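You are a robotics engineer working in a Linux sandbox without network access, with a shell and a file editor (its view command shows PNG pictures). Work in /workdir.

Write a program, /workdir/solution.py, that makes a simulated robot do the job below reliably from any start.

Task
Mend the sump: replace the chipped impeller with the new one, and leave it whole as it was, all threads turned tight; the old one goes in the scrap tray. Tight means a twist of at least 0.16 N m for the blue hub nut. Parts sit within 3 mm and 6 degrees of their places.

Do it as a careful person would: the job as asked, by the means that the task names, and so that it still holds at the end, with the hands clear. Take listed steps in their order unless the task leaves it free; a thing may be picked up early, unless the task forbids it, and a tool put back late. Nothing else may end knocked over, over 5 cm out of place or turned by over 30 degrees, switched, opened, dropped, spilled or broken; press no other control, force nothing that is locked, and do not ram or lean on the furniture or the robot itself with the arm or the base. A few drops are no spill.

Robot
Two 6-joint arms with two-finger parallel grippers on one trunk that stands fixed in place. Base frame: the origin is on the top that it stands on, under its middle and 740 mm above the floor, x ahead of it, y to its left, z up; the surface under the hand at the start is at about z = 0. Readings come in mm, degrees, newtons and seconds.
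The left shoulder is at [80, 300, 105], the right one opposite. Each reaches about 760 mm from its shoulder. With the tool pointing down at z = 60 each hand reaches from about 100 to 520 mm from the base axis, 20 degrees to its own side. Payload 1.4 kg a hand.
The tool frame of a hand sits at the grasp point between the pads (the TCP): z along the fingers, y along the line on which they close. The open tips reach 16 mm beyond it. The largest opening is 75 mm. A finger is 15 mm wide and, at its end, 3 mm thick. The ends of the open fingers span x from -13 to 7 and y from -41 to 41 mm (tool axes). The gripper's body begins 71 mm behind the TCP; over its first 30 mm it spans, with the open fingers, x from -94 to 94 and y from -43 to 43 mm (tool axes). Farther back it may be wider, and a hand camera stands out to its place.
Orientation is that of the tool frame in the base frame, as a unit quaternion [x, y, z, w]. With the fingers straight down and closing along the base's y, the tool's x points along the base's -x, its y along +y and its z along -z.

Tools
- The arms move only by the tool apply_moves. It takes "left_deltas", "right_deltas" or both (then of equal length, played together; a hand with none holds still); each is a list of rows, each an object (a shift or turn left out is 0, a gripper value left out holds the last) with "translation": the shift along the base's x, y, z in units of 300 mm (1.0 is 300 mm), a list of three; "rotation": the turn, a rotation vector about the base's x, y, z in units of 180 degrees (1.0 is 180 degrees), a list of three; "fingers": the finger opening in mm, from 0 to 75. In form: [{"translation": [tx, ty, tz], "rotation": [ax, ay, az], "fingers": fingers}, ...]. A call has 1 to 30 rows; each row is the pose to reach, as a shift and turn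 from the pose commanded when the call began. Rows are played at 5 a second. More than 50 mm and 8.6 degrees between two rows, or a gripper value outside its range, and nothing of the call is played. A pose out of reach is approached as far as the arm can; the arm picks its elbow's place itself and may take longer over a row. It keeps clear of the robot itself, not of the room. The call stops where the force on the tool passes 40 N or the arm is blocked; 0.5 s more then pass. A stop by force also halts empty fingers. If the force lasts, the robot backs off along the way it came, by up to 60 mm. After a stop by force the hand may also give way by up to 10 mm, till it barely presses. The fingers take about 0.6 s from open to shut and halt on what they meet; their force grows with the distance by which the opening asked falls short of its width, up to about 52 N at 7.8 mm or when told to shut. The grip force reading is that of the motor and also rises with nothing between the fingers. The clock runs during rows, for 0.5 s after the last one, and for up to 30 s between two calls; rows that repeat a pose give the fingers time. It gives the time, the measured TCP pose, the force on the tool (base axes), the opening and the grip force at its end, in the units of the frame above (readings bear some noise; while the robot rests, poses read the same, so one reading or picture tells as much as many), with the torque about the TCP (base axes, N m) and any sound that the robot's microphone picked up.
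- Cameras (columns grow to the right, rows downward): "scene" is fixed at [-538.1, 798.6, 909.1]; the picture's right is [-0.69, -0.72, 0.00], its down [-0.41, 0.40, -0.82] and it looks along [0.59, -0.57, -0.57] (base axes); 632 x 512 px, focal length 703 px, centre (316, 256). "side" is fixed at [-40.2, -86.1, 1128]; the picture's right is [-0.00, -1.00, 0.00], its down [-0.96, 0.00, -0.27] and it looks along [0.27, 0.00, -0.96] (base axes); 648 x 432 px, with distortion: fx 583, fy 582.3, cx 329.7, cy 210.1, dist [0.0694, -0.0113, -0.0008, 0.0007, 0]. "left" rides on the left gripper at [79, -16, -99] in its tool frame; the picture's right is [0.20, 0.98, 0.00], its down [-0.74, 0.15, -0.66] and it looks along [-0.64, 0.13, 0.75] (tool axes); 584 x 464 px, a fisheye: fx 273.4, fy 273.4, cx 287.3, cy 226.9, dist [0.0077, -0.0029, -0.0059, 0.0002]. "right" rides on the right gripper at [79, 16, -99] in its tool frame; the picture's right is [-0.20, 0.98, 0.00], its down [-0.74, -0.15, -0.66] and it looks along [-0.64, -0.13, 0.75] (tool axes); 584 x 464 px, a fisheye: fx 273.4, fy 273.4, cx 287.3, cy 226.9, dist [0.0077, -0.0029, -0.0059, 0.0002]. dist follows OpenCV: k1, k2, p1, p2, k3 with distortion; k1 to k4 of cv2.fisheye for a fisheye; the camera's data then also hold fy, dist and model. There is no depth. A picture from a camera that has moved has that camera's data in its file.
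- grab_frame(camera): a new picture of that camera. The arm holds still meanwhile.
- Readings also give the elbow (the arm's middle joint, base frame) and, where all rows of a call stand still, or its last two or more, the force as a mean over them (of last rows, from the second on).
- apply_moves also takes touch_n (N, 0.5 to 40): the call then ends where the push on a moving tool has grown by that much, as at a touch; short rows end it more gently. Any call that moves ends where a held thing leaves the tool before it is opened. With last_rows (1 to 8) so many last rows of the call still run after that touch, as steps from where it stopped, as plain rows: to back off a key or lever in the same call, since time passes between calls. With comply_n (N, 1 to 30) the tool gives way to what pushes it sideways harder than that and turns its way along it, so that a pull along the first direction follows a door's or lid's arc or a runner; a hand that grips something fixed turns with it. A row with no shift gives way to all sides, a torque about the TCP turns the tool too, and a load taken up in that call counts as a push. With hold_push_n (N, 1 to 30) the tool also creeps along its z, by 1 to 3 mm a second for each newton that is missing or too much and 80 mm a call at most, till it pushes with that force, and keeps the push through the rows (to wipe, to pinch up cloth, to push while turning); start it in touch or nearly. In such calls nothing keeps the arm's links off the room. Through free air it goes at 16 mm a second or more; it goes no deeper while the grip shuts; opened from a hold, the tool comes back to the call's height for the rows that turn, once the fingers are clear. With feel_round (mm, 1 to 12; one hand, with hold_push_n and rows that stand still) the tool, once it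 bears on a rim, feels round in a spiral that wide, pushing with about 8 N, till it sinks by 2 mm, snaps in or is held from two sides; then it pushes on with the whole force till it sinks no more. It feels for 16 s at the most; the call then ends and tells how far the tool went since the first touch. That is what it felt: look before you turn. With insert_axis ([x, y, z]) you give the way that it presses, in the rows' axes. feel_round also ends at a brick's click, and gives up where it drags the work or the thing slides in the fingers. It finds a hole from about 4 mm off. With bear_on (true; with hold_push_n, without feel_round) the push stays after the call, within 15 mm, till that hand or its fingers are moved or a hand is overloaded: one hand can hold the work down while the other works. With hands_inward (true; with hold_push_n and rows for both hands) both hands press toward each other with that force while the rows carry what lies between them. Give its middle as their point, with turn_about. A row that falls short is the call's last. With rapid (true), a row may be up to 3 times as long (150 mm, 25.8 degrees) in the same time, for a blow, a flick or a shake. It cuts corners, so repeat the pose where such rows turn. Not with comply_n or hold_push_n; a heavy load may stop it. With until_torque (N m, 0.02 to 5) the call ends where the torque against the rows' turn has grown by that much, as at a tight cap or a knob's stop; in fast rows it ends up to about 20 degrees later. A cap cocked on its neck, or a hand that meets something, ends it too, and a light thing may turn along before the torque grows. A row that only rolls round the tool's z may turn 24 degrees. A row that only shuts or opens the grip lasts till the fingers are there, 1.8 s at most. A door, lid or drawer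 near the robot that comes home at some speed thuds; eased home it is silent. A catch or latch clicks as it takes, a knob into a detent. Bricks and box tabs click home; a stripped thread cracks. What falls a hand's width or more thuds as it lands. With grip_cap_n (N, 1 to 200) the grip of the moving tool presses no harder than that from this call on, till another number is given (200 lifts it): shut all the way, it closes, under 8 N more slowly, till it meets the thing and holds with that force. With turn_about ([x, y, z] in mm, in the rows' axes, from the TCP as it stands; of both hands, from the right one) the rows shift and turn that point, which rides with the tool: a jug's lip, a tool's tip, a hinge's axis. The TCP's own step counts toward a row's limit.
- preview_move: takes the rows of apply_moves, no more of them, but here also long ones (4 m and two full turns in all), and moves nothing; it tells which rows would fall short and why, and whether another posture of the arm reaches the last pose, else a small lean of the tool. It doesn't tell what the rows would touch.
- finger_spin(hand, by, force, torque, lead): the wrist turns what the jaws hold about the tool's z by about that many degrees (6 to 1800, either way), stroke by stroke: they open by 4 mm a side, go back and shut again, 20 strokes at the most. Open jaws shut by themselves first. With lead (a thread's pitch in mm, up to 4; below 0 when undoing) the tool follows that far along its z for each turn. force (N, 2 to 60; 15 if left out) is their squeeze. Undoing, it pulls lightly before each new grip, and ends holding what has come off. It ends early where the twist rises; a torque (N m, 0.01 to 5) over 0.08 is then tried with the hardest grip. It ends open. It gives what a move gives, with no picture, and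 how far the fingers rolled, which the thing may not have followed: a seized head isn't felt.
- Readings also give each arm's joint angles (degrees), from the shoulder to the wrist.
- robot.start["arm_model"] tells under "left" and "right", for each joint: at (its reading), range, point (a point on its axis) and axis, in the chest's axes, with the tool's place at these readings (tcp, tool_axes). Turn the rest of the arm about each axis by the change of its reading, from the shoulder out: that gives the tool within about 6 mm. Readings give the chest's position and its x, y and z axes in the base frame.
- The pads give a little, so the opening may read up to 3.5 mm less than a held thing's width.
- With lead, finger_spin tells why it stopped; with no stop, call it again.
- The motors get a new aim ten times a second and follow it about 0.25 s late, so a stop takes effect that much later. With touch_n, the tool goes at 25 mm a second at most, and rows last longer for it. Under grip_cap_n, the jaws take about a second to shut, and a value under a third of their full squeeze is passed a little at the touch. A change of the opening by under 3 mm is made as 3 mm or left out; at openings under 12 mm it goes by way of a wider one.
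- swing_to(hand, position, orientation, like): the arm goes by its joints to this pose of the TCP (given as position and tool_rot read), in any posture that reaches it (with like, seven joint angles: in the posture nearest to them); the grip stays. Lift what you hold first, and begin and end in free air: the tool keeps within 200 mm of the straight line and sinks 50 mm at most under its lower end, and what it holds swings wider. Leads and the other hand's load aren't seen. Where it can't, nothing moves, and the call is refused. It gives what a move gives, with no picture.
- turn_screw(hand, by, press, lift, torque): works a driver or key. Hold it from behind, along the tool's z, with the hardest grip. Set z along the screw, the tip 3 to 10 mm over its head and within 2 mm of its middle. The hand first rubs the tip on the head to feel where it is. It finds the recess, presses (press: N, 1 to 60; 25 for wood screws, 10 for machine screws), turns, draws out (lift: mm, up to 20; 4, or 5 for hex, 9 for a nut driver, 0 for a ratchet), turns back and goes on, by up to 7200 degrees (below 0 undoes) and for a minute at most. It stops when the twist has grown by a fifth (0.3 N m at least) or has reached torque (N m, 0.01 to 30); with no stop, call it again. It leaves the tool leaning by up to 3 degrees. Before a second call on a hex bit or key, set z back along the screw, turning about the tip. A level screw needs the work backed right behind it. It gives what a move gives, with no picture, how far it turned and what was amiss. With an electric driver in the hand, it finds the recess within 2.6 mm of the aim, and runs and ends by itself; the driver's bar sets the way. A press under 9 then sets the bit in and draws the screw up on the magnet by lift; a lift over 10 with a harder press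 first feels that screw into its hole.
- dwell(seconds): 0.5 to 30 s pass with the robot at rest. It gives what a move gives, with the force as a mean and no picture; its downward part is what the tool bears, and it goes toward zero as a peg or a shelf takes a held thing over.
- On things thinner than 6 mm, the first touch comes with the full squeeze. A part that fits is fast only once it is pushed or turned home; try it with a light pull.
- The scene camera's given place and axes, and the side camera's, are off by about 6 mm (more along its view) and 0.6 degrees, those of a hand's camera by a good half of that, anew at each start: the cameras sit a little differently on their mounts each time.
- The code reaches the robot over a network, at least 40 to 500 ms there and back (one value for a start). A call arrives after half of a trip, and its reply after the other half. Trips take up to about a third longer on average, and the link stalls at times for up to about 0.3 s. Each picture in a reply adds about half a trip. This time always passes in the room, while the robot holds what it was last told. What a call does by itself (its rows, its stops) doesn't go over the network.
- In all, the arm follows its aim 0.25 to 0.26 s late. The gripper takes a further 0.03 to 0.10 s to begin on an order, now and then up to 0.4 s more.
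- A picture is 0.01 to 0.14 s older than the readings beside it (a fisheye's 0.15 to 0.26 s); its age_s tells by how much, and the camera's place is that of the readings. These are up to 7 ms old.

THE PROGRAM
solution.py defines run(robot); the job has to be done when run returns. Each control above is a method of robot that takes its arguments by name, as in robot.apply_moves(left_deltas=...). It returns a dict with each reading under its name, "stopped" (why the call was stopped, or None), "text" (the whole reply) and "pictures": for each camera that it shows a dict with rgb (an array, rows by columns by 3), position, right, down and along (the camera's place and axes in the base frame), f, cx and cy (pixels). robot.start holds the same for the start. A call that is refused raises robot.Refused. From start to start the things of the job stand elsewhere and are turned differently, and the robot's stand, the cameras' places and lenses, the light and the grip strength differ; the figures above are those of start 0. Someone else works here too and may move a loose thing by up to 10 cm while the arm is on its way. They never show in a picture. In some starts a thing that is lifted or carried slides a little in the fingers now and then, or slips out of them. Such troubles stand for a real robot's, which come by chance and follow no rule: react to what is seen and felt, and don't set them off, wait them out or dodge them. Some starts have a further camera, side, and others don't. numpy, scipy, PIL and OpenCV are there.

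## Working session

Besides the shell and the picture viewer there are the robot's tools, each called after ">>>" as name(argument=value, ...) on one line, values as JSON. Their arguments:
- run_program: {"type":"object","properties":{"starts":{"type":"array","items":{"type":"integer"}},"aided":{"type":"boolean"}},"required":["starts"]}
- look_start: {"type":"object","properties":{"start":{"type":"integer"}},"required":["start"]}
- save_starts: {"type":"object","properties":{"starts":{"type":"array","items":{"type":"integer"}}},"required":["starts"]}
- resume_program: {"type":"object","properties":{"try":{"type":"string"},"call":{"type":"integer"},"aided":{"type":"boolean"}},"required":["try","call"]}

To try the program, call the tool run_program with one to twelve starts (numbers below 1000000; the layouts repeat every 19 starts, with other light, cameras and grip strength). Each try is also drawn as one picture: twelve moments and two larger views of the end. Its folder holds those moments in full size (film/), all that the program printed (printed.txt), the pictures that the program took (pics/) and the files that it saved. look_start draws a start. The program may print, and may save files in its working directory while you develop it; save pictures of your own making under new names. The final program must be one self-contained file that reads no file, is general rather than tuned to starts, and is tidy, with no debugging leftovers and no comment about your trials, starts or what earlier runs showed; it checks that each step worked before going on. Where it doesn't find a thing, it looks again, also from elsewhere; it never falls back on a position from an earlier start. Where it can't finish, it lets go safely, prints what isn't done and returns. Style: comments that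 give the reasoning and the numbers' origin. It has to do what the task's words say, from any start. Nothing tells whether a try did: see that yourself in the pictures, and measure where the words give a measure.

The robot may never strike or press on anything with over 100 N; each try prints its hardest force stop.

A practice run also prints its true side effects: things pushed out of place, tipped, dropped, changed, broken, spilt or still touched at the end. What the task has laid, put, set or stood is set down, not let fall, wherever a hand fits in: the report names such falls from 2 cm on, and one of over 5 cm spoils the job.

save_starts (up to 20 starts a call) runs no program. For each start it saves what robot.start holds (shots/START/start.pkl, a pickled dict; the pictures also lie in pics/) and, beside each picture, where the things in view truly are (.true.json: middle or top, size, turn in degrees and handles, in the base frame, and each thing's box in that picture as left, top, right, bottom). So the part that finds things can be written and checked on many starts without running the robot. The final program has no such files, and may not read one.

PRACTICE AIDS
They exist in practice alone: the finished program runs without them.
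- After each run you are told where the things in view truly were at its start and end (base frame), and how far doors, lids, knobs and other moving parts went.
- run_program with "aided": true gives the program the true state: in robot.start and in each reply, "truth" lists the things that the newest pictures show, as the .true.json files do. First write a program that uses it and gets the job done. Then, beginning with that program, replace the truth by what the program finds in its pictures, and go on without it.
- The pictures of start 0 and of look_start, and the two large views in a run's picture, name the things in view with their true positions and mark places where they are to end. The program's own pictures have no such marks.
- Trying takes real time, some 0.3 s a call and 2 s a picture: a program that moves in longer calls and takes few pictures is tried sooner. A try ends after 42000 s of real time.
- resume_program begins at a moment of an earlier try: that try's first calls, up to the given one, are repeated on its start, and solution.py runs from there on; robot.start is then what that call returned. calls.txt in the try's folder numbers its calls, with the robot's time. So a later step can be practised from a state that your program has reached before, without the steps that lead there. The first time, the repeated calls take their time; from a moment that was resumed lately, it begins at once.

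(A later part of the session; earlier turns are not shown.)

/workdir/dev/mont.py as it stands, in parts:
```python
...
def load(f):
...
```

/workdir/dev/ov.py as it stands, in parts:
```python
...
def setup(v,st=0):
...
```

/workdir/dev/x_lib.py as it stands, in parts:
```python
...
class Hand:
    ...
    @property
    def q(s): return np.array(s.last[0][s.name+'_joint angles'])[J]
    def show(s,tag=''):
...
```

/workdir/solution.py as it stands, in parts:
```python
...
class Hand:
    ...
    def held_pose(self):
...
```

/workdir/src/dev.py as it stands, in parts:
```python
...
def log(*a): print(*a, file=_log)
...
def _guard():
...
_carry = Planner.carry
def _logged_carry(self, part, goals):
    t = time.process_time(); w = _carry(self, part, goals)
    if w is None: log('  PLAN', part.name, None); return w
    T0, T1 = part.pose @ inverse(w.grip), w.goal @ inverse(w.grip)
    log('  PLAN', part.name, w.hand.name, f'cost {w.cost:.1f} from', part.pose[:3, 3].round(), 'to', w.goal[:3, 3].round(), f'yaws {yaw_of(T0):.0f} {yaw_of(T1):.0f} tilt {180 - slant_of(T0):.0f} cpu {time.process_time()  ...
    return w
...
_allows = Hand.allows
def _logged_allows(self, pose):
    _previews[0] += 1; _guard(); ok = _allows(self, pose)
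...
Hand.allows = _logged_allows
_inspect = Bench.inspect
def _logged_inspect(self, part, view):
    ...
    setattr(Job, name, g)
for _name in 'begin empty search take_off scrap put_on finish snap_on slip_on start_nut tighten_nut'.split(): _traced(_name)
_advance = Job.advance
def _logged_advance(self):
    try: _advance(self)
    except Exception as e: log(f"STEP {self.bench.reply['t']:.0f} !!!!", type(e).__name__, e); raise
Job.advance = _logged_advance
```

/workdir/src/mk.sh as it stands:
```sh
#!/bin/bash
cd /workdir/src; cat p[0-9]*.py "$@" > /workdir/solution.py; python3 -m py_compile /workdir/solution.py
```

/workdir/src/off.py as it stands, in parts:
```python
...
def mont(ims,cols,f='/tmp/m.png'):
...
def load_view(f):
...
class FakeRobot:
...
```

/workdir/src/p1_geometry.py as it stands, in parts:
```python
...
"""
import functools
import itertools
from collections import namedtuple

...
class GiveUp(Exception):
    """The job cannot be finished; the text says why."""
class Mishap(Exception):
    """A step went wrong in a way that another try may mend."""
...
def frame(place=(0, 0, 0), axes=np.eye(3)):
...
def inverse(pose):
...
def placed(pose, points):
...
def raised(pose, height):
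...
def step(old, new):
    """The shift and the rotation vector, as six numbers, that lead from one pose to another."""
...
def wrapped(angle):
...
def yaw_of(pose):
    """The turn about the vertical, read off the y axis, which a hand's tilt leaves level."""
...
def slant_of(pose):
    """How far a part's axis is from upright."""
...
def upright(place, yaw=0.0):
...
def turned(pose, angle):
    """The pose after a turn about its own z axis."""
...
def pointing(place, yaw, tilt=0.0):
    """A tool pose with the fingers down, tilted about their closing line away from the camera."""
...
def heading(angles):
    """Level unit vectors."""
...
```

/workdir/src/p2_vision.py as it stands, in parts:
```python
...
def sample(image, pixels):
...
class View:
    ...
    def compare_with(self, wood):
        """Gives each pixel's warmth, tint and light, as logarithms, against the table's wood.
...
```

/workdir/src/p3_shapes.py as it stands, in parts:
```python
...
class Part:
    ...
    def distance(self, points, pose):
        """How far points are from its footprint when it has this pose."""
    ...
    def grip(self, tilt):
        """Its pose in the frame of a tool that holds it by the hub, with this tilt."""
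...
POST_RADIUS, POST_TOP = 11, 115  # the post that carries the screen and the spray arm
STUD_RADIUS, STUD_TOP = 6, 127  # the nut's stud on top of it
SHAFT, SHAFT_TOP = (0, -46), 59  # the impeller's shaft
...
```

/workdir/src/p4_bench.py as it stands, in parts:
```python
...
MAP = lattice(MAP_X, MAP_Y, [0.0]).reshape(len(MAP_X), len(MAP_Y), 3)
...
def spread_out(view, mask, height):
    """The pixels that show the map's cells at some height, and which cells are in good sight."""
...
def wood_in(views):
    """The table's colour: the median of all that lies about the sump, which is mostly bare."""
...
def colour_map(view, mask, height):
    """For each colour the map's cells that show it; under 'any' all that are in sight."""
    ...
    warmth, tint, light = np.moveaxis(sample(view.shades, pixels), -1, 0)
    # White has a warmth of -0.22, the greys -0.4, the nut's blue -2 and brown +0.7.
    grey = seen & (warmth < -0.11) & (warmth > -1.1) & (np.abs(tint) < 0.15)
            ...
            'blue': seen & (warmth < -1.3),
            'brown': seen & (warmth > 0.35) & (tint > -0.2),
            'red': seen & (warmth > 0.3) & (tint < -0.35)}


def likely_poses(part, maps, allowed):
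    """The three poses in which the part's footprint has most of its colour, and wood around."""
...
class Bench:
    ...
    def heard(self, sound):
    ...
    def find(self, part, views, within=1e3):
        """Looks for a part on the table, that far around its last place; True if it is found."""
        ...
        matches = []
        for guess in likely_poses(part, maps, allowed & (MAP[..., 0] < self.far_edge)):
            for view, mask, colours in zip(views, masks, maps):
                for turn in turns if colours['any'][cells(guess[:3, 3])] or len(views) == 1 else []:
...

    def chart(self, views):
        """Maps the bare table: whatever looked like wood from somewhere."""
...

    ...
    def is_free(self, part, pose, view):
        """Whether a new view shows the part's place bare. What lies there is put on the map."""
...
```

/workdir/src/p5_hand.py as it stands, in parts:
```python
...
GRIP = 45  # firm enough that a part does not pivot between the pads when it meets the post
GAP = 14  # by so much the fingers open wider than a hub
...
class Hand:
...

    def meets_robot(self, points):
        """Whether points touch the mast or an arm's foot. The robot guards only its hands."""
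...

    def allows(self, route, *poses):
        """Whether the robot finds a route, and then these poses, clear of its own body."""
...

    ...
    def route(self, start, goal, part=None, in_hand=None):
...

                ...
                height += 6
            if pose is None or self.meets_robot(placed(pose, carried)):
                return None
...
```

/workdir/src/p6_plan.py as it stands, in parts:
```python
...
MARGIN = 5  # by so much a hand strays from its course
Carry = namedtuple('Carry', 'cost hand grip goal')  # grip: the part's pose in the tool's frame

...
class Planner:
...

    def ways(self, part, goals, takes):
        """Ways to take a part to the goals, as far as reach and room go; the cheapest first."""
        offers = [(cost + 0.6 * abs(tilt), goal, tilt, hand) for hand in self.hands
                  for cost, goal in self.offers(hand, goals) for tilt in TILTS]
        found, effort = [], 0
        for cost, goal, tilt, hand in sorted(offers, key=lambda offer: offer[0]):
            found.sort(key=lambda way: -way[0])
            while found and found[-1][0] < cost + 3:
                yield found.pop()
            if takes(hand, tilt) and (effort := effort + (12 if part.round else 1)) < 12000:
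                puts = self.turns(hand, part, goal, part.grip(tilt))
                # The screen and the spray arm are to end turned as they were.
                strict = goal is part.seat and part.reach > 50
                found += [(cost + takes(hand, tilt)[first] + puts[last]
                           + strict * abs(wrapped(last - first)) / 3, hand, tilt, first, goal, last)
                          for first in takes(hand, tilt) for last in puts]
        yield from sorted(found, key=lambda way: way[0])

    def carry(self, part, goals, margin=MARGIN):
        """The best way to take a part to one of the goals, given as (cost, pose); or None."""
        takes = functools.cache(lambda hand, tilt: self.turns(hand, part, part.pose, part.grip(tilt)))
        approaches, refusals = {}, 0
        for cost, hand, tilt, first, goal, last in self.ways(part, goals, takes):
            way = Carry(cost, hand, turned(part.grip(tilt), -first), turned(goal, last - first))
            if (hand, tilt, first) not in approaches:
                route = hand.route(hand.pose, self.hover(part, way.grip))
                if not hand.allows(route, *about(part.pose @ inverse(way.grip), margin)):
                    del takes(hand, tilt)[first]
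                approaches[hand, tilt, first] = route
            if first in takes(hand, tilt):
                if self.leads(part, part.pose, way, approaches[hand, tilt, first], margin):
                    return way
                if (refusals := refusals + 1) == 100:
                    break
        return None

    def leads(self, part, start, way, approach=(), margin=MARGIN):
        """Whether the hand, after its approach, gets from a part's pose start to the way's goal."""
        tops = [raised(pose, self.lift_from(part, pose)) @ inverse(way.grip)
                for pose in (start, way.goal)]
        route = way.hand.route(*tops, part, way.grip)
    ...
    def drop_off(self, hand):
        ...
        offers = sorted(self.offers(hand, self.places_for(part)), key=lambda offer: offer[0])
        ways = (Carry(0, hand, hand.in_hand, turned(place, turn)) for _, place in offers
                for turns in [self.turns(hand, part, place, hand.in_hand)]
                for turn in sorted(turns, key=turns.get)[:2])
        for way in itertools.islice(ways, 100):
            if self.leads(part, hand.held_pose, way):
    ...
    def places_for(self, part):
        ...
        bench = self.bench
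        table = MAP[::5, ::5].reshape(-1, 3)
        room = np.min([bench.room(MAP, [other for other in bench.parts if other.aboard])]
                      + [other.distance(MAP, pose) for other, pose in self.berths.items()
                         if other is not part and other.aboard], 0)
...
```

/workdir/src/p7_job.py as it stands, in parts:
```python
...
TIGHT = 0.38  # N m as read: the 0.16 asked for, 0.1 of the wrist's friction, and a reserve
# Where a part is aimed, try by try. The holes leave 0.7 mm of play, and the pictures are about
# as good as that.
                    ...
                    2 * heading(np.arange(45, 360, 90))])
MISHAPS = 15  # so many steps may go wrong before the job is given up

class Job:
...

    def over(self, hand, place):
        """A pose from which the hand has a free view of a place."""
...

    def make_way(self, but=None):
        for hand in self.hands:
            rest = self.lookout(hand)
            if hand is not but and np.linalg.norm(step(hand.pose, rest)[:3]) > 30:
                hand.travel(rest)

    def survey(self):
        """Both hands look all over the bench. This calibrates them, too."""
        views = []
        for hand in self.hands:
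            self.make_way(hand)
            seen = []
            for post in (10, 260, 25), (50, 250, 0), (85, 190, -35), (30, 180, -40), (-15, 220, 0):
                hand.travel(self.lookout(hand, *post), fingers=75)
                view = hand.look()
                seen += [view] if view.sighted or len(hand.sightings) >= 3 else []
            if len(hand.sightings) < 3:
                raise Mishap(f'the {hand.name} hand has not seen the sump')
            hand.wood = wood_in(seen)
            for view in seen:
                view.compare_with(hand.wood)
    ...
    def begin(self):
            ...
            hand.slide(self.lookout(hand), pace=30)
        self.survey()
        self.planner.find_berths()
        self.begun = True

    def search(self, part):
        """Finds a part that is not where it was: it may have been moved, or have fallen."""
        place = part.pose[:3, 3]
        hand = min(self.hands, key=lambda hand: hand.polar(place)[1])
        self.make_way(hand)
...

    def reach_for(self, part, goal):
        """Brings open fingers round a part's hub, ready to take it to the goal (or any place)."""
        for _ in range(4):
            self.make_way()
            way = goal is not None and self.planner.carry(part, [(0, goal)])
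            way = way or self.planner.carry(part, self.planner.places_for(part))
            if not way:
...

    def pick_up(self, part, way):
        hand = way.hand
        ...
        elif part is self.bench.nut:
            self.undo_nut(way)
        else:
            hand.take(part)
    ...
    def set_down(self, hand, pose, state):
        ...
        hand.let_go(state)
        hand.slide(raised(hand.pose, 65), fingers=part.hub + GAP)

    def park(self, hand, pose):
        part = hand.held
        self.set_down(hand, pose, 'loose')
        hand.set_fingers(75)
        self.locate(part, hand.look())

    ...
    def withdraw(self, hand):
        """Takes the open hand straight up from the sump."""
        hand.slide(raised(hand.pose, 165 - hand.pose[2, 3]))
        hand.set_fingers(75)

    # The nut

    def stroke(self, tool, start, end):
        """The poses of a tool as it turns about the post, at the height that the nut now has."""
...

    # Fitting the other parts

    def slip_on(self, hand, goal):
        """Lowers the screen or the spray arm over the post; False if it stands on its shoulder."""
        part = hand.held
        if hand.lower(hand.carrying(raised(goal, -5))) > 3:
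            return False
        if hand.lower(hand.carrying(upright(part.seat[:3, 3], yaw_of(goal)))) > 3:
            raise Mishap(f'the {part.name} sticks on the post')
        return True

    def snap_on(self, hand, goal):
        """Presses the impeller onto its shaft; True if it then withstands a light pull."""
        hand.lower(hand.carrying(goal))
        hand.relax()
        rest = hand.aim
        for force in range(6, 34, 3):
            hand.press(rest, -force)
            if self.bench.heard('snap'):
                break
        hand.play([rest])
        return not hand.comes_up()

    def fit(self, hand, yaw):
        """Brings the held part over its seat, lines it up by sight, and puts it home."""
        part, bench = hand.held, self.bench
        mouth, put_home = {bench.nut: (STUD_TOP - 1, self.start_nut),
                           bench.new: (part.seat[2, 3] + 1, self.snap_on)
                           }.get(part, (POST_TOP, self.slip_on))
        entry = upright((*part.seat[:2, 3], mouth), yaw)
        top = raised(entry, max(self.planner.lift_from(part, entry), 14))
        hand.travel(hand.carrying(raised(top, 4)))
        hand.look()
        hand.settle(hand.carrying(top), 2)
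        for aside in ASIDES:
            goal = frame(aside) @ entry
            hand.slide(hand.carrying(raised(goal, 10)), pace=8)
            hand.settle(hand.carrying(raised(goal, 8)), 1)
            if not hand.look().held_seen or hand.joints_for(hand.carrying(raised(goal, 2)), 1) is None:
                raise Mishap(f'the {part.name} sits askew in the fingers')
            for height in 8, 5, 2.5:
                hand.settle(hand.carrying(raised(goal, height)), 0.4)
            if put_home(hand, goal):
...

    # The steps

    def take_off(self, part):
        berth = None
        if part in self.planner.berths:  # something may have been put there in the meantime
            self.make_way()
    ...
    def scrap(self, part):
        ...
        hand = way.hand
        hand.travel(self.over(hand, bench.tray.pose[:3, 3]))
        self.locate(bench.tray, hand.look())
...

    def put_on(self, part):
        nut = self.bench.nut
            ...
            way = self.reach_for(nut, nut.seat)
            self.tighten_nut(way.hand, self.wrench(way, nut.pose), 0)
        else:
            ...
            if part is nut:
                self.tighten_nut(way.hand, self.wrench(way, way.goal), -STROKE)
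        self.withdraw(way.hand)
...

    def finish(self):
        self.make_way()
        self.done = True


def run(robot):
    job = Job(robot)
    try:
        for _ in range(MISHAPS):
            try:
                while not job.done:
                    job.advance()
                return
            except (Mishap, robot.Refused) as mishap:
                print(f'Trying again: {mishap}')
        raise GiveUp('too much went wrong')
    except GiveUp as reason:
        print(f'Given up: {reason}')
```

```bash
cd /workdir/src; cat > /tmp/ed.py <<'E'
def sub(f, a, b, n=1):
    s = open(f).read(); assert s.count(a) >= 1, (f, a); assert n == 0 or s.count(a) == n, (f, a, s.count(a)); open(f, 'w').write(s.replace(a, b))
def between(f, a, b, new):
    s = open(f).read(); i = s.index(a); j = s.index(b, i) if b else len(s); open(f, 'w').write(s[:i] + new + s[j:])
E
python3 - <<'E'
exec(open('/tmp/ed.py').read())
f = 'p6_plan.py'
between(f, "    def ways(self", "    def leads(", '''    def ways(self, part, goals, takes):
        """Ways to take a part to the goals as far as reach and room go, roughly the best first."""
        offers = [(cost + 0.6 * abs(tilt), goal, tilt, hand) for hand in self.hands
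                  for cost, goal in self.offers(hand, goals) for tilt in TILTS]
        offers = (offer for offer in sorted(offers, key=lambda offer: offer[0])
                  if takes(offer[3], offer[2]))
        found, count = [], itertools.count()
        for cost, goal, tilt, hand in itertools.islice(offers, 1000 if part.round else 10000):
            while found and found[0][0] < cost + 3:
                yield heapq.heappop(found)[2:]
            # The screen and the spray arm are to end turned as they were.
            strict = goal is part.seat and part.reach > 50
            for last, put in self.turns(hand, part, goal, part.grip(tilt)).items():
                firsts = {first: take + strict * abs(wrapped(last - first)) / 3
                          for first, take in takes(hand, tilt).items()}
                for first, take in firsts.items():
                    heapq.heappush(found, (cost + take + put, next(count),
                                           hand, tilt, first, goal, last))
        yield from (way[2:] for way in sorted(found))

    def carry(self, part, goals, margin=MARGIN):
        """The best way to take a part to one of the goals, given as (cost, pose); or None."""
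        takes = functools.cache(lambda hand, tilt: self.turns(hand, part, part.pose, part.grip(tilt)))
        approaches, refused = {}, set()
        for hand, tilt, first, goal, last in self.ways(part, goals, takes):
            way = Carry(hand, turned(part.grip(tilt), -first), turned(goal, last - first))
            take, put = (hand, tilt, first), (hand, tilt, id(goal), last)
            if take not in approaches:
                approaches[take] = hand.route(hand.pose, self.hover(part, way.grip))
                if not hand.allows(approaches[take], *about(part.pose @ inverse(way.grip), margin)):
                    del takes(hand, tilt)[first]
            if first in takes(hand, tilt) and put not in refused:
                if self.leads(part, part.pose, way, approaches[take], margin):
                    return way
                refused.add(put)
            if len(refused) == TRIES:
                break
        return None

''')
sub(f, """                firsts = {first: take + strict * abs(wrapped(last - first)) / 3
                          for first, take in takes(hand, tilt).items()}
                for first, take in firsts.items():
                    heapq.heappush(found, (cost + take + put, next(count),
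                                           hand, tilt, first, goal, last))
""", """                for first, take in takes(hand, tilt).items():
                    total = cost + take + put + strict * abs(wrapped(last - first)) / 3
                    heapq.heappush(found, (total, next(count), hand, tilt, first, goal, last))
""")
sub(f, "Carry = namedtuple('Carry', 'cost hand grip goal')", "TRIES = 100  # a search ends when the robot has refused so many ways\nCarry = namedtuple('Carry', 'hand grip goal')")
sub(f, "Carry(0, hand, hand.in_hand", "Carry(hand, hand.in_hand")
sub(f, "itertools.islice(ways, 100)", "itertools.islice(ways, TRIES)")
sub(f, """        table = MAP[::5, ::5].reshape(-1, 3)
""", """        table = MAP[::5, ::5].reshape(-1, 3)
        table = table[self.hands[0].from_robot(table) > 100]  # so far the hand sticks out
""")
sub('p1_geometry.py', "import functools\n", "import functools\nimport heapq\n")
f = 'p5_hand.py'
between(f, "    def meets_robot(", "    def allows(", '''    def from_robot(self, points):
        """How far points are from the mast and the arms' feet. The robot guards only its hands."""
        foot = self.chain.points[0, :2]
        columns = np.array([foot, (0, 0), foot * (1, -1)]) - self.origin[:2]
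        return np.linalg.norm(points[:, None, :2] - columns, axis=-1).min(1) - COLUMN_RADIUS

''')
sub(f, "self.meets_robot(placed(pose, carried))", "self.from_robot(placed(pose, carried)).min() < 0")

f = 'p4_bench.py'
between(f, "        for guess in likely_poses(part, maps", "            for view, mask, colours in zip", '''        guesses = likely_poses(part, maps, allowed & (MAP[..., 0] < self.far_edge))
        for guess in itertools.chain([part.pose] * (part.state == 'loose'), guesses):
''')
sub(f, "    def chart(self, views):", '''    def shows(self, part, view):
        """Whether a view has a part's colour where that part should lie."""
        colours = colour_map(view, view.mask, part.pose[2, 3] + 8)
        return colours[part.colour][part.distance(MAP, part.pose) < 0].mean() > 0.5

    def chart(self, views):''')

f = 'p7_job.py'
between(f, "# Where a part is aimed, try by try.", "MISHAPS =", "")
between(f, "    def over(self, hand, place):", "    def survey(self):", '''    def make_way(self, but=None):
        for hand in self.hands:
            rest = self.lookout(hand)
            if hand is not but and np.linalg.norm(step(hand.pose, rest)[:3]) > 30:
                hand.travel(rest)

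    def look_at(self, place, hand=None):
        """A view of a place from high above, by the nearer hand unless one is named."""
        hand = hand or min(self.hands, key=lambda hand: hand.polar(place)[1])
        self.make_way(hand)
        bearing, out = hand.polar(place)
        for farthest, roll in itertools.product((400, 300, 140), (0, -45, 45)):
            spot = hand.foot + heading(bearing) * np.clip(out - 30, 140, farthest) + (0, 0, 175)
            pose = pointing(spot, bearing + roll)
            if hand.allows(hand.route(hand.pose, pose, hand.held, hand.in_hand)):
                hand.travel(pose)
                break
        return hand.look()

''')
between(f, "        place = part.pose[:3, 3]\n        hand = min(", "        self.survey()\n        if part.state == 'lost'", '''        views = []
        for aside in (0, 0, 0), (-70, 70, 0), (-70, -70, 0):
            views.append(self.look_at(part.pose[:3, 3] + aside))
            if self.bench.find(part, views, within=160):
                return
''')
between(f, "    def reach_for(self, part, goal):", "    def pick_up(", '''    def plan(self, part, goal):
        """A way to take a part to the goal, else to any place; with a margin if there is one."""
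        self.make_way()
        for hand in self.hands:  # the robot judges a way with the fingers as they stand
            hand.set_fingers(part.hub + GAP)
        for margin in MARGIN, 0:
            way = goal is not None and self.planner.carry(part, [(0, goal)], margin)
            if way := way or self.planner.carry(part, self.planner.places_for(part), margin):
                return way
        raise Mishap(f'neither hand can take the {part.name}')

    def reach_for(self, part, goal):
        """Brings open fingers round a part's hub, ready to take it to the goal (or any place)."""
        for _ in range(4):
            way, before = self.plan(part, goal), part.pose
            hand = way.hand
            hand.travel(self.planner.hover(part, way.grip))
            self.locate(part, hand.look())
            change, tool = step(before, part.pose), part.pose @ inverse(way.grip)
            if (np.linalg.norm(change[:3]) < 15 and np.linalg.norm(change[3:]) < 10
                    and hand.allows([], tool)):
                hand.slide(raised(tool, 25))
                hand.settle(raised(tool, 20), 2)
                hand.slide(tool)
                hand.settle(tool, 0.8)
                return way
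        raise Mishap(f'the {part.name} does not stay in one place')

''')
sub(f, "        hand.slide(raised(hand.pose, 65), fingers=part.hub + GAP)\n", "        hand.slide(raised(hand.pose, 65))\n")
sub(f, """        self.set_down(hand, pose, 'loose')
        hand.set_fingers(75)
""", """        self.set_down(hand, pose, 'loose')
""")
sub(f, """        hand.slide(raised(hand.pose, 165 - hand.pose[2, 3]))
        hand.set_fingers(75)
""", """        hand.slide(raised(hand.pose, 165 - hand.pose[2, 3]))
""")
between(f, "    def stroke(self, tool, start, end):", "    # Fitting the other parts", '''    def stroke(self, way, start, end, lift=0):
        """The tool's poses as it turns the nut, at the height that the nut now has.

        The angles count from the way's goal, which is the strokes' anticlockwise end.
        """
        height = POST_TOP + self.undone * PITCH / 360 + lift
        angles = np.linspace(start, end, 2 + int(abs(end - start) / 7.6))[1:]
        return [upright((0, 0, height), yaw_of(way.goal) + angle) @ inverse(way.grip)
                for angle in angles]

    def regrip(self, way, start, end, force):
        """Turns the open hand back, and takes the nut anew."""
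        poses = self.stroke(way, start, end)
        way.hand.follow(poses)
        way.hand.settle(poses[-1], 1.2)
        self.bench.nut.pose = poses[-1] @ way.grip
        way.hand.take(self.bench.nut, force)

    def undo_nut(self, way):
        hand, self.tight = way.hand, False
        while self.undone < 3600:  # the stud has under seven turns of thread
            self.regrip(way, 0, -STROKE, GRIP)
            self.undone += STROKE
            turn = self.stroke(way, -STROKE, 0)
            # Towards the stroke's end the hand pulls, so that a free nut comes up at once.
            hand.follow([raised(pose, pull) for pose, pull in zip(turn, np.linspace(0, 10, len(turn)))])
            if step(turn[-1], hand.pose)[2] > 6:
                return
            hand.follow(turn[-1:])
            hand.let_go('seated')
        raise GiveUp('the nut does not come off')

    def start_nut(self, hand, goal):
        """Sets the nut on the stud and gives it a stroke; True if the thread has taken it."""
        hand.lower(hand.carrying(goal))
        hand.relax()
        hand.set_fingers(0, NUT_GRIP)
        self.undone = (goal[2, 3] - POST_TOP) * 360 / PITCH - STROKE
        way = Carry(hand, hand.in_hand, goal)
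        hand.follow(self.stroke(way, 0, -STROKE, -4))
        if not hand.comes_up():
            return True
        hand.follow(self.stroke(way, -STROKE, 0, 12))
        hand.set_fingers(0)
        return False

    def tighten_nut(self, way, start):
        """Screws the nut down; the open hand stands at the angle start of its stroke."""
        hand = way.hand
        while self.undone > -600:
            self.regrip(way, start, 0, NUT_GRIP)
            self.undone -= STROKE
            turn, start = self.stroke(way, 0, -STROKE, -2), -STROKE
            twist = 0
            if not hand.follow(turn, until_torque=0.12):
                # The twist has begun to rise: on by 3 degrees at a time, to the thread's stop.
                for angle in np.arange(wrapped(yaw_of(hand.pose) - yaw_of(turn[-1])), 0, -3):
                    hand.follow([upright((0, 0, 0), angle) @ turn[-1]])
                    if (twist := abs(hand.reading('torque')[2])) > TIGHT:
                        hand.relax()
                        break
            hand.let_go('seated')
            if twist > TIGHT:
                return
        raise Mishap('the nut does not draw tight')

''')
sub(f, "            self.undo_nut(way)\n", "            self.undo_nut(way._replace(goal=part.pose))\n")
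between(f, "    def slip_on(self", "    # The steps", '''    def slip_on(self, hand, goal):
        """Lowers the held part over its post or shaft; False if it stands on top of that."""
        part = hand.held
        if hand.lower(hand.carrying(raised(goal, -5))) > 3 and not hand.feel_in(hand.carrying(goal)):
            return False
        if hand.lower(hand.carrying(upright(part.seat[:3, 3], yaw_of(goal)))) > 4:
            raise Mishap(f'the {part.name} sticks on its way down')
        return True

    def snap_on(self, hand, goal):
        """Presses the impeller onto its shaft; True if it then withstands a light pull."""
        if not self.slip_on(hand, goal):
            return False
        hand.relax()
        rest = hand.aim
        for force in range(6, 31, 3):
            hand.press(rest, -force)
            if self.bench.heard('snap'):
                break
        hand.play([rest])
        return not hand.comes_up()

    def fit(self, hand, yaw):
        """Brings the held part over its seat, lines it up by sight, and puts it home."""
        part, bench = hand.held, self.bench
        mouth, put_home = {bench.nut: (STUD_TOP - 1, self.start_nut),
                           bench.new: (SHAFT_TOP, self.snap_on)}.get(part, (POST_TOP, self.slip_on))
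        entry = upright((*part.seat[:2, 3], mouth), yaw)
        top = raised(entry, max(self.planner.lift_from(part, entry), 14))
        hand.travel(hand.carrying(raised(top, 4)))
        hand.look()
        hand.settle(hand.carrying(top), 2)
        # The holes leave 0.7 mm of play, and the pictures are about as good as that.
        for aside in [np.zeros(3)] * 2 + list(1.5 * heading(np.arange(0, 360, 120))):
            goal = frame(aside) @ entry
            hand.slide(hand.carrying(raised(goal, 10)), pace=8)
            hand.settle(hand.carrying(raised(goal, 8)), 1)
            hand.look()
            for height in 8, 5, 2.5:
                hand.settle(hand.carrying(raised(goal, height)), 0.4)
            if put_home(hand, goal):
                hand.relax()
                return hand.let_go('seated')
        raise Mishap(f'the {part.name} does not go home')

''')
between(f, "        berth = None\n", "                self.planner.find_berths()", '''        berth = self.planner.berths.get(part)
        # Something may have been put there in the meantime.
        if berth is not None and not self.bench.is_free(part, berth, self.look_at(berth[:3, 3])):
''')
sub(f, """                self.planner.find_berths()
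                raise Mishap(f'the place for the {part.name} is taken')""", """            self.make_way()
            self.planner.find_berths()
            raise Mishap(f'the place for the {part.name} is taken')""")
between(f, "        hand.travel(self.over(hand, bench.tray.pose", "    def put_on(", '''        self.locate(bench.tray, self.look_at(bench.tray.pose[:3, 3], hand))
        self.set_down(hand, upright((*bench.tray.pose[:2, 3], 4), yaw_of(way.goal)), 'scrapped')
        if not bench.shows(part, hand.look()):
            part.state = 'lost'
            raise Mishap(f'the {part.name} is not in the tray')

''')
sub(f, "self.tighten_nut(way.hand, self.wrench(way, nut.pose), 0)", "self.tighten_nut(way._replace(goal=nut.pose), 0)")
sub(f, "self.tighten_nut(way.hand, self.wrench(way, way.goal), -STROKE)", "self.tighten_nut(way, -STROKE)")
E
cat > /tmp/a.py <<'E'
exec(open('/workdir/dev/ov.py').read().split("if __name__")[0])
ims=[]
for s in (0,3,4,10,11,12,14,16,17,18):
    for f in sorted(glob.glob(f'/workdir/runs/025_start{s}/look_*.pkl')):
        e=pickle.load(open(f,'rb'))
        if e['parts']['chipped impeller'][0]=='scrapped': break
    v=load_view(f); b,h=setup(v,0); v.compare_with(v.wood)
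    c=colour_map(v,v.mask,b.old.pose[2,3]+8); z=b.old.distance(MAP,b.old.pose)<0; z2=b.old.distance(MAP,frame((0,55,0))@b.old.pose)<0
    px,_=spread_out(v,v.mask,12); sh=sample(v.shades,px)
    print(s,{k:round(c[k][z].mean(),2) for k in('any','brown','red')},np.median(sh[z],0),round(c['brown'][z2].mean(),2))
    ims.append(np.uint8(v.image)[60:400:2,100:480:2,::-1])
mont(ims,5)
E
python3 /tmp/a.py
```

```text
0 {'any': np.float64(1.0), 'brown': np.float64(0.78), 'red': np.float64(0.08)} [ 0.45  0.04 -0.79] 0.0
3 {'any': np.float64(1.0), 'brown': np.float64(0.85), 'red': np.float64(0.09)} [ 0.47  0.04 -0.92] 0.0
4 {'any': np.float64(1.0), 'brown': np.float64(0.84), 'red': np.float64(0.11)} [ 0.44  0.04 -0.95] 0.0
10 {'any': np.float64(1.0), 'brown': np.float64(0.64), 'red': np.float64(0.11)} [ 0.42  0.07 -0.7 ] 0.01
11 {'any': np.float64(1.0), 'brown': np.float64(0.86), 'red': np.float64(0.12)} [ 0.53  0.07 -1.07] 0.0
12 {'any': np.float64(1.0), 'brown': np.float64(0.86), 'red': np.float64(0.08)} [ 0.5   0.05 -1.13] 0.0
14 {'any': np.float64(1.0), 'brown': np.float64(0.84), 'red': np.float64(0.11)} [ 0.5   0.04 -1.19] 0.0
16 {'any': np.float64(1.0), 'brown': np.float64(0.82), 'red': np.float64(0.08)} [ 0.47  0.04 -1.09] 0.0
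17 {'any': np.float64(1.0), 'brown': np.float64(0.89), 'red': np.float64(0.07)} [ 0.44  0.06 -0.89] 0.0
18 {'any': np.float64(1.0), 'brown': np.float64(0.85), 'red': np.float64(0.11)} [ 0.47  0.05 -1.05] 0.0
```

```bash
cd /workdir/src; python3 - <<'E'
exec(open('/tmp/ed.py').read())
sub('p4_bench.py', "(warmth > 0.35) & (tint > -0.2),", "(warmth > 0.25) & (tint > -0.2) & (light < -0.3),")
sub('p4_bench.py', "brown +0.7.", "brown +0.45.")
sub('p4_bench.py', ".mean() > 0.5", ".mean() > 0.4")
f='p7_job.py'
between(f, "    def finish(self):", None, '''    def finish(self):
        self.make_way()
        self.done = True

    def stand_down(self):
        """Frees the hands and takes them clear, as far as that can be done."""
        for hand in self.hands:
            for way_out in self.empty, self.unload:
                with contextlib.suppress(Mishap, GiveUp, self.bench.robot.Refused):
                    if hand.held:
                        way_out(hand)
        with contextlib.suppress(Mishap, self.bench.robot.Refused):
            self.make_way()

    def unload(self, hand):
        """Sets the held part down on whatever lies straight under it."""
        while hand.held_pose[2, 3] > 0 and hand.lower(raised(hand.pose, -8)) < 0:
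            pass
        hand.relax()
        hand.let_go('loose')
        self.withdraw(hand)


def run(robot):
    job = Job(robot)
    for _ in range(MISHAPS):
        try:
            while not job.done:
                job.advance()
            print('The sump is mended.')
            return
        except (Mishap, robot.Refused) as mishap:
            print(f'Trying again: {mishap}.')
        except GiveUp as reason:
            print(f'Giving up: {reason}.')
            break
    job.stand_down()
    print('Not in its place, or not fast:', ', '.join(part.name for part in job.left_to_do()))
''')
sub('p1_geometry.py', "import functools\n", "import contextlib\nimport functools\n")
f='dev.py'
sub(f, "f'cost {w.cost:.1f} from'", "'from'")
between(f, "def _logged_allows(", "_inspect =", '''def _logged_allows(self, route, *poses):
    _previews[0] += 1; _guard(); ok = _allows(self, route, *poses)
    pose = poses[0] if poses else route and route[-1]
    if not ok: log('  refused', self.name, None if pose is None else (pose[:3, 3].round(), f'yaw {yaw_of(pose):.0f} tilt {180-slant_of(pose):.0f}'), 'no route' if route is None else '')
    return ok
Hand.allows = _logged_allows
''')
sub(f, "def _logged_carry(self, part, goals):\n    t = time.process_time(); w = _carry(self, part, goals)", "def _logged_carry(self, part, goals, *a):\n    t = time.process_time(); w = _carry(self, part, goals, *a)")
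sub(f, "{time.process_time() - t:.1f}')", "{time.process_time() - t:.1f}', *a)")
sub(f, "snap_on slip_on start_nut tighten_nut'", "snap_on slip_on start_nut tighten_nut stand_down'")
sub(f, "    try: _advance(self)\n", "    _dump(self)\n    try: _advance(self)\n")
open(f,'a').write('''
_feel = Hand.feel_in
def _logged_feel(self, goal):
    log('STEP   feel'); r = _feel(self, goal); log('STEP   feel ->', r); return r
Hand.feel_in = _logged_feel
def _dump(job):
    b = job.bench
    if not job.begun: pickle.dump(dict(b.robot.start), open('start.pkl', 'wb')); return
    pickle.dump(dict(job={k: v for k, v in vars(job).items() if isinstance(v, (bool, int, float, str))},
        bench={k: np.float32(v) if v.dtype == float else v for k, v in vars(b).items() if isinstance(v, np.ndarray)}, parts={p.name: (p.state, p.pose) for p in b.parts},
        berths={p.name: v for p, v in job.planner.berths.items()},
        hands=[{k: (v.name if isinstance(v, Part) else v) for k, v in vars(h).items() if k not in ('bench', 'chain')} for h in job.hands]), open(f"state_{b.reply['t']:.0f}.pkl", 'wb'))
def _restore(job, run, t):
    s = pickle.load(open(f'/workdir/runs/{run}/state_{t}.pkl', 'rb')); b = job.bench; named = {p.name: p for p in b.parts}
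    vars(job).update(s['job']); vars(b).update(s['bench'])
    for n, (st, pose) in s['parts'].items(): named[n].state, named[n].pose = st, pose
    job.planner.berths = {named[n]: v for n, v in s['berths'].items()}
    for h, d in zip(job.hands, s['hands']): vars(h).update(d); h.held = named.get(d['held'])
RESUME = None
_init = Job.__init__
def _resumed_init(self, robot):
    if not RESUME: return _init(self, robot)
    class R:
        start = pickle.load(open(f'/workdir/runs/{RESUME[0]}/start.pkl', 'rb'))
    _init(self, R); self.bench.robot, self.bench.reply = robot, robot.start; _restore(self, *RESUME)
Job.__init__ = _resumed_init
''')
E
./mk.sh dev.py; python3 -m pyflakes ../solution.py 2>/dev/null | head; grep -n "over(" p7_job.py; cat > /tmp/a.py <<'E'
# offline planning smoke test from the saved survey of run 025
exec(open('/workdir/dev/ov.py').read().split("if __name__")[0])
for s in map(int,sys.argv[1:]):
    R=FakeRobot(s); n=[0]
    def pv(**k): n[0]+=1; assert len(list(k.values())[0])<=30; return {'text':''}
    R.preview_move=pv
    j=Job(R); b=j.bench; V=[load_view(f'/workdir/runs/025_start{s}/look_{k:03d}.pkl') for k in range(1,11)]
    for h in j.hands:
        vs=[v for v in V if v.hand==h.name]; h.wood=wood_in(vs); h.offsets,h.origin=vs[-1].e['offsets'],vs[-1].e['origin']
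        for v in vs: v.compare_with(h.wood)
        b.reply=dict(b.reply); q=list(b.reply[h.name+'_joint angles']); qq=vs[-1].e['q']; q[:2]=qq[:2]; q[3:]=qq[2:]; b.reply[h.name+'_joint angles']=q; h.aim=h.joints
    b.chart(V); print(s,[b.find(p,V) for p in (b.new,b.tray)],end=' ')
    t=time.time(); j.planner.find_berths(); print({p.name:(v[:2,3].round().tolist(),round(yaw_of(v))) for p,v in j.planner.berths.items()},n,round(time.time()-t))
E
python3 /tmp/a.py 0 1 3 4 10 11 & python3 /tmp/a.py 12 13 14 16 17 18; wait
```

```text
148:            hand.travel(self.planner.hover(part, way.grip))
12 [True, True] {'spray arm': ([105.0, 165.0], -15), 'filter screen': ([135.0, 300.0], 120), 'hub nut': ([150.0, 75.0], -30)} [6] 4
13 [True, True] {'spray arm': ([15.0, 165.0], 0), 'filter screen': ([-165.0, -210.0], -150), 'hub nut': ([-150.0, -75.0], -90)} [6] 5
14 [True, True] {'spray arm': ([90.0, 165.0], -15), 'filter screen': ([135.0, 300.0], 60), 'hub nut': ([150.0, 75.0], -45)} [6] 3
16 [True, True] {'spray arm': ([30.0, 150.0], 0), 'filter screen': ([120.0, 285.0], 0), 'hub nut': ([-150.0, -75.0], -90)} [6] 3
17 [True, True] {'spray arm': ([90.0, 165.0], -15), 'filter screen': ([135.0, 300.0], -45), 'hub nut': ([90.0, -150.0], -75)} [6] 3
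18 [True, True] {'spray arm': ([60.0, 210.0], 0), 'filter screen': ([-135.0, -210.0], -30), 'hub nut': ([-150.0, -30.0], -90)} [6] 5
0 [True, True] {'spray arm': ([75.0, 180.0], -15), 'filter screen': ([135.0, 300.0], 30), 'hub nut': ([150.0, 75.0], -45)} [6] 3
1 [True, True] {'spray arm': ([15.0, -405.0], 135), 'filter screen': ([210.0, 0.0], -45), 'hub nut': ([-105.0, 150.0], -45)} [6] 8
3 [True, True] {'spray arm': ([-165.0, -30.0], -90), 'filter screen': ([180.0, 330.0], 60), 'hub nut': ([30.0, 210.0], -15)} [6] 8
4 [True, True] {'spray arm': ([-150.0, 60.0], -90), 'filter screen': ([-75.0, -435.0], -150), 'hub nut': ([60.0, -180.0], -45)} [6] 3
10 [True, True] {'spray arm': ([15.0, -405.0], 135), 'filter screen': ([90.0, 225.0], 45), 'hub nut': ([75.0, -150.0], -45)} [6] 6
11 [True, True] {'spray arm': ([135.0, 210.0], -15), 'filter screen': ([180.0, 345.0], 150), 'hub nut': ([150.0, 105.0], -30)} [6] 4
```

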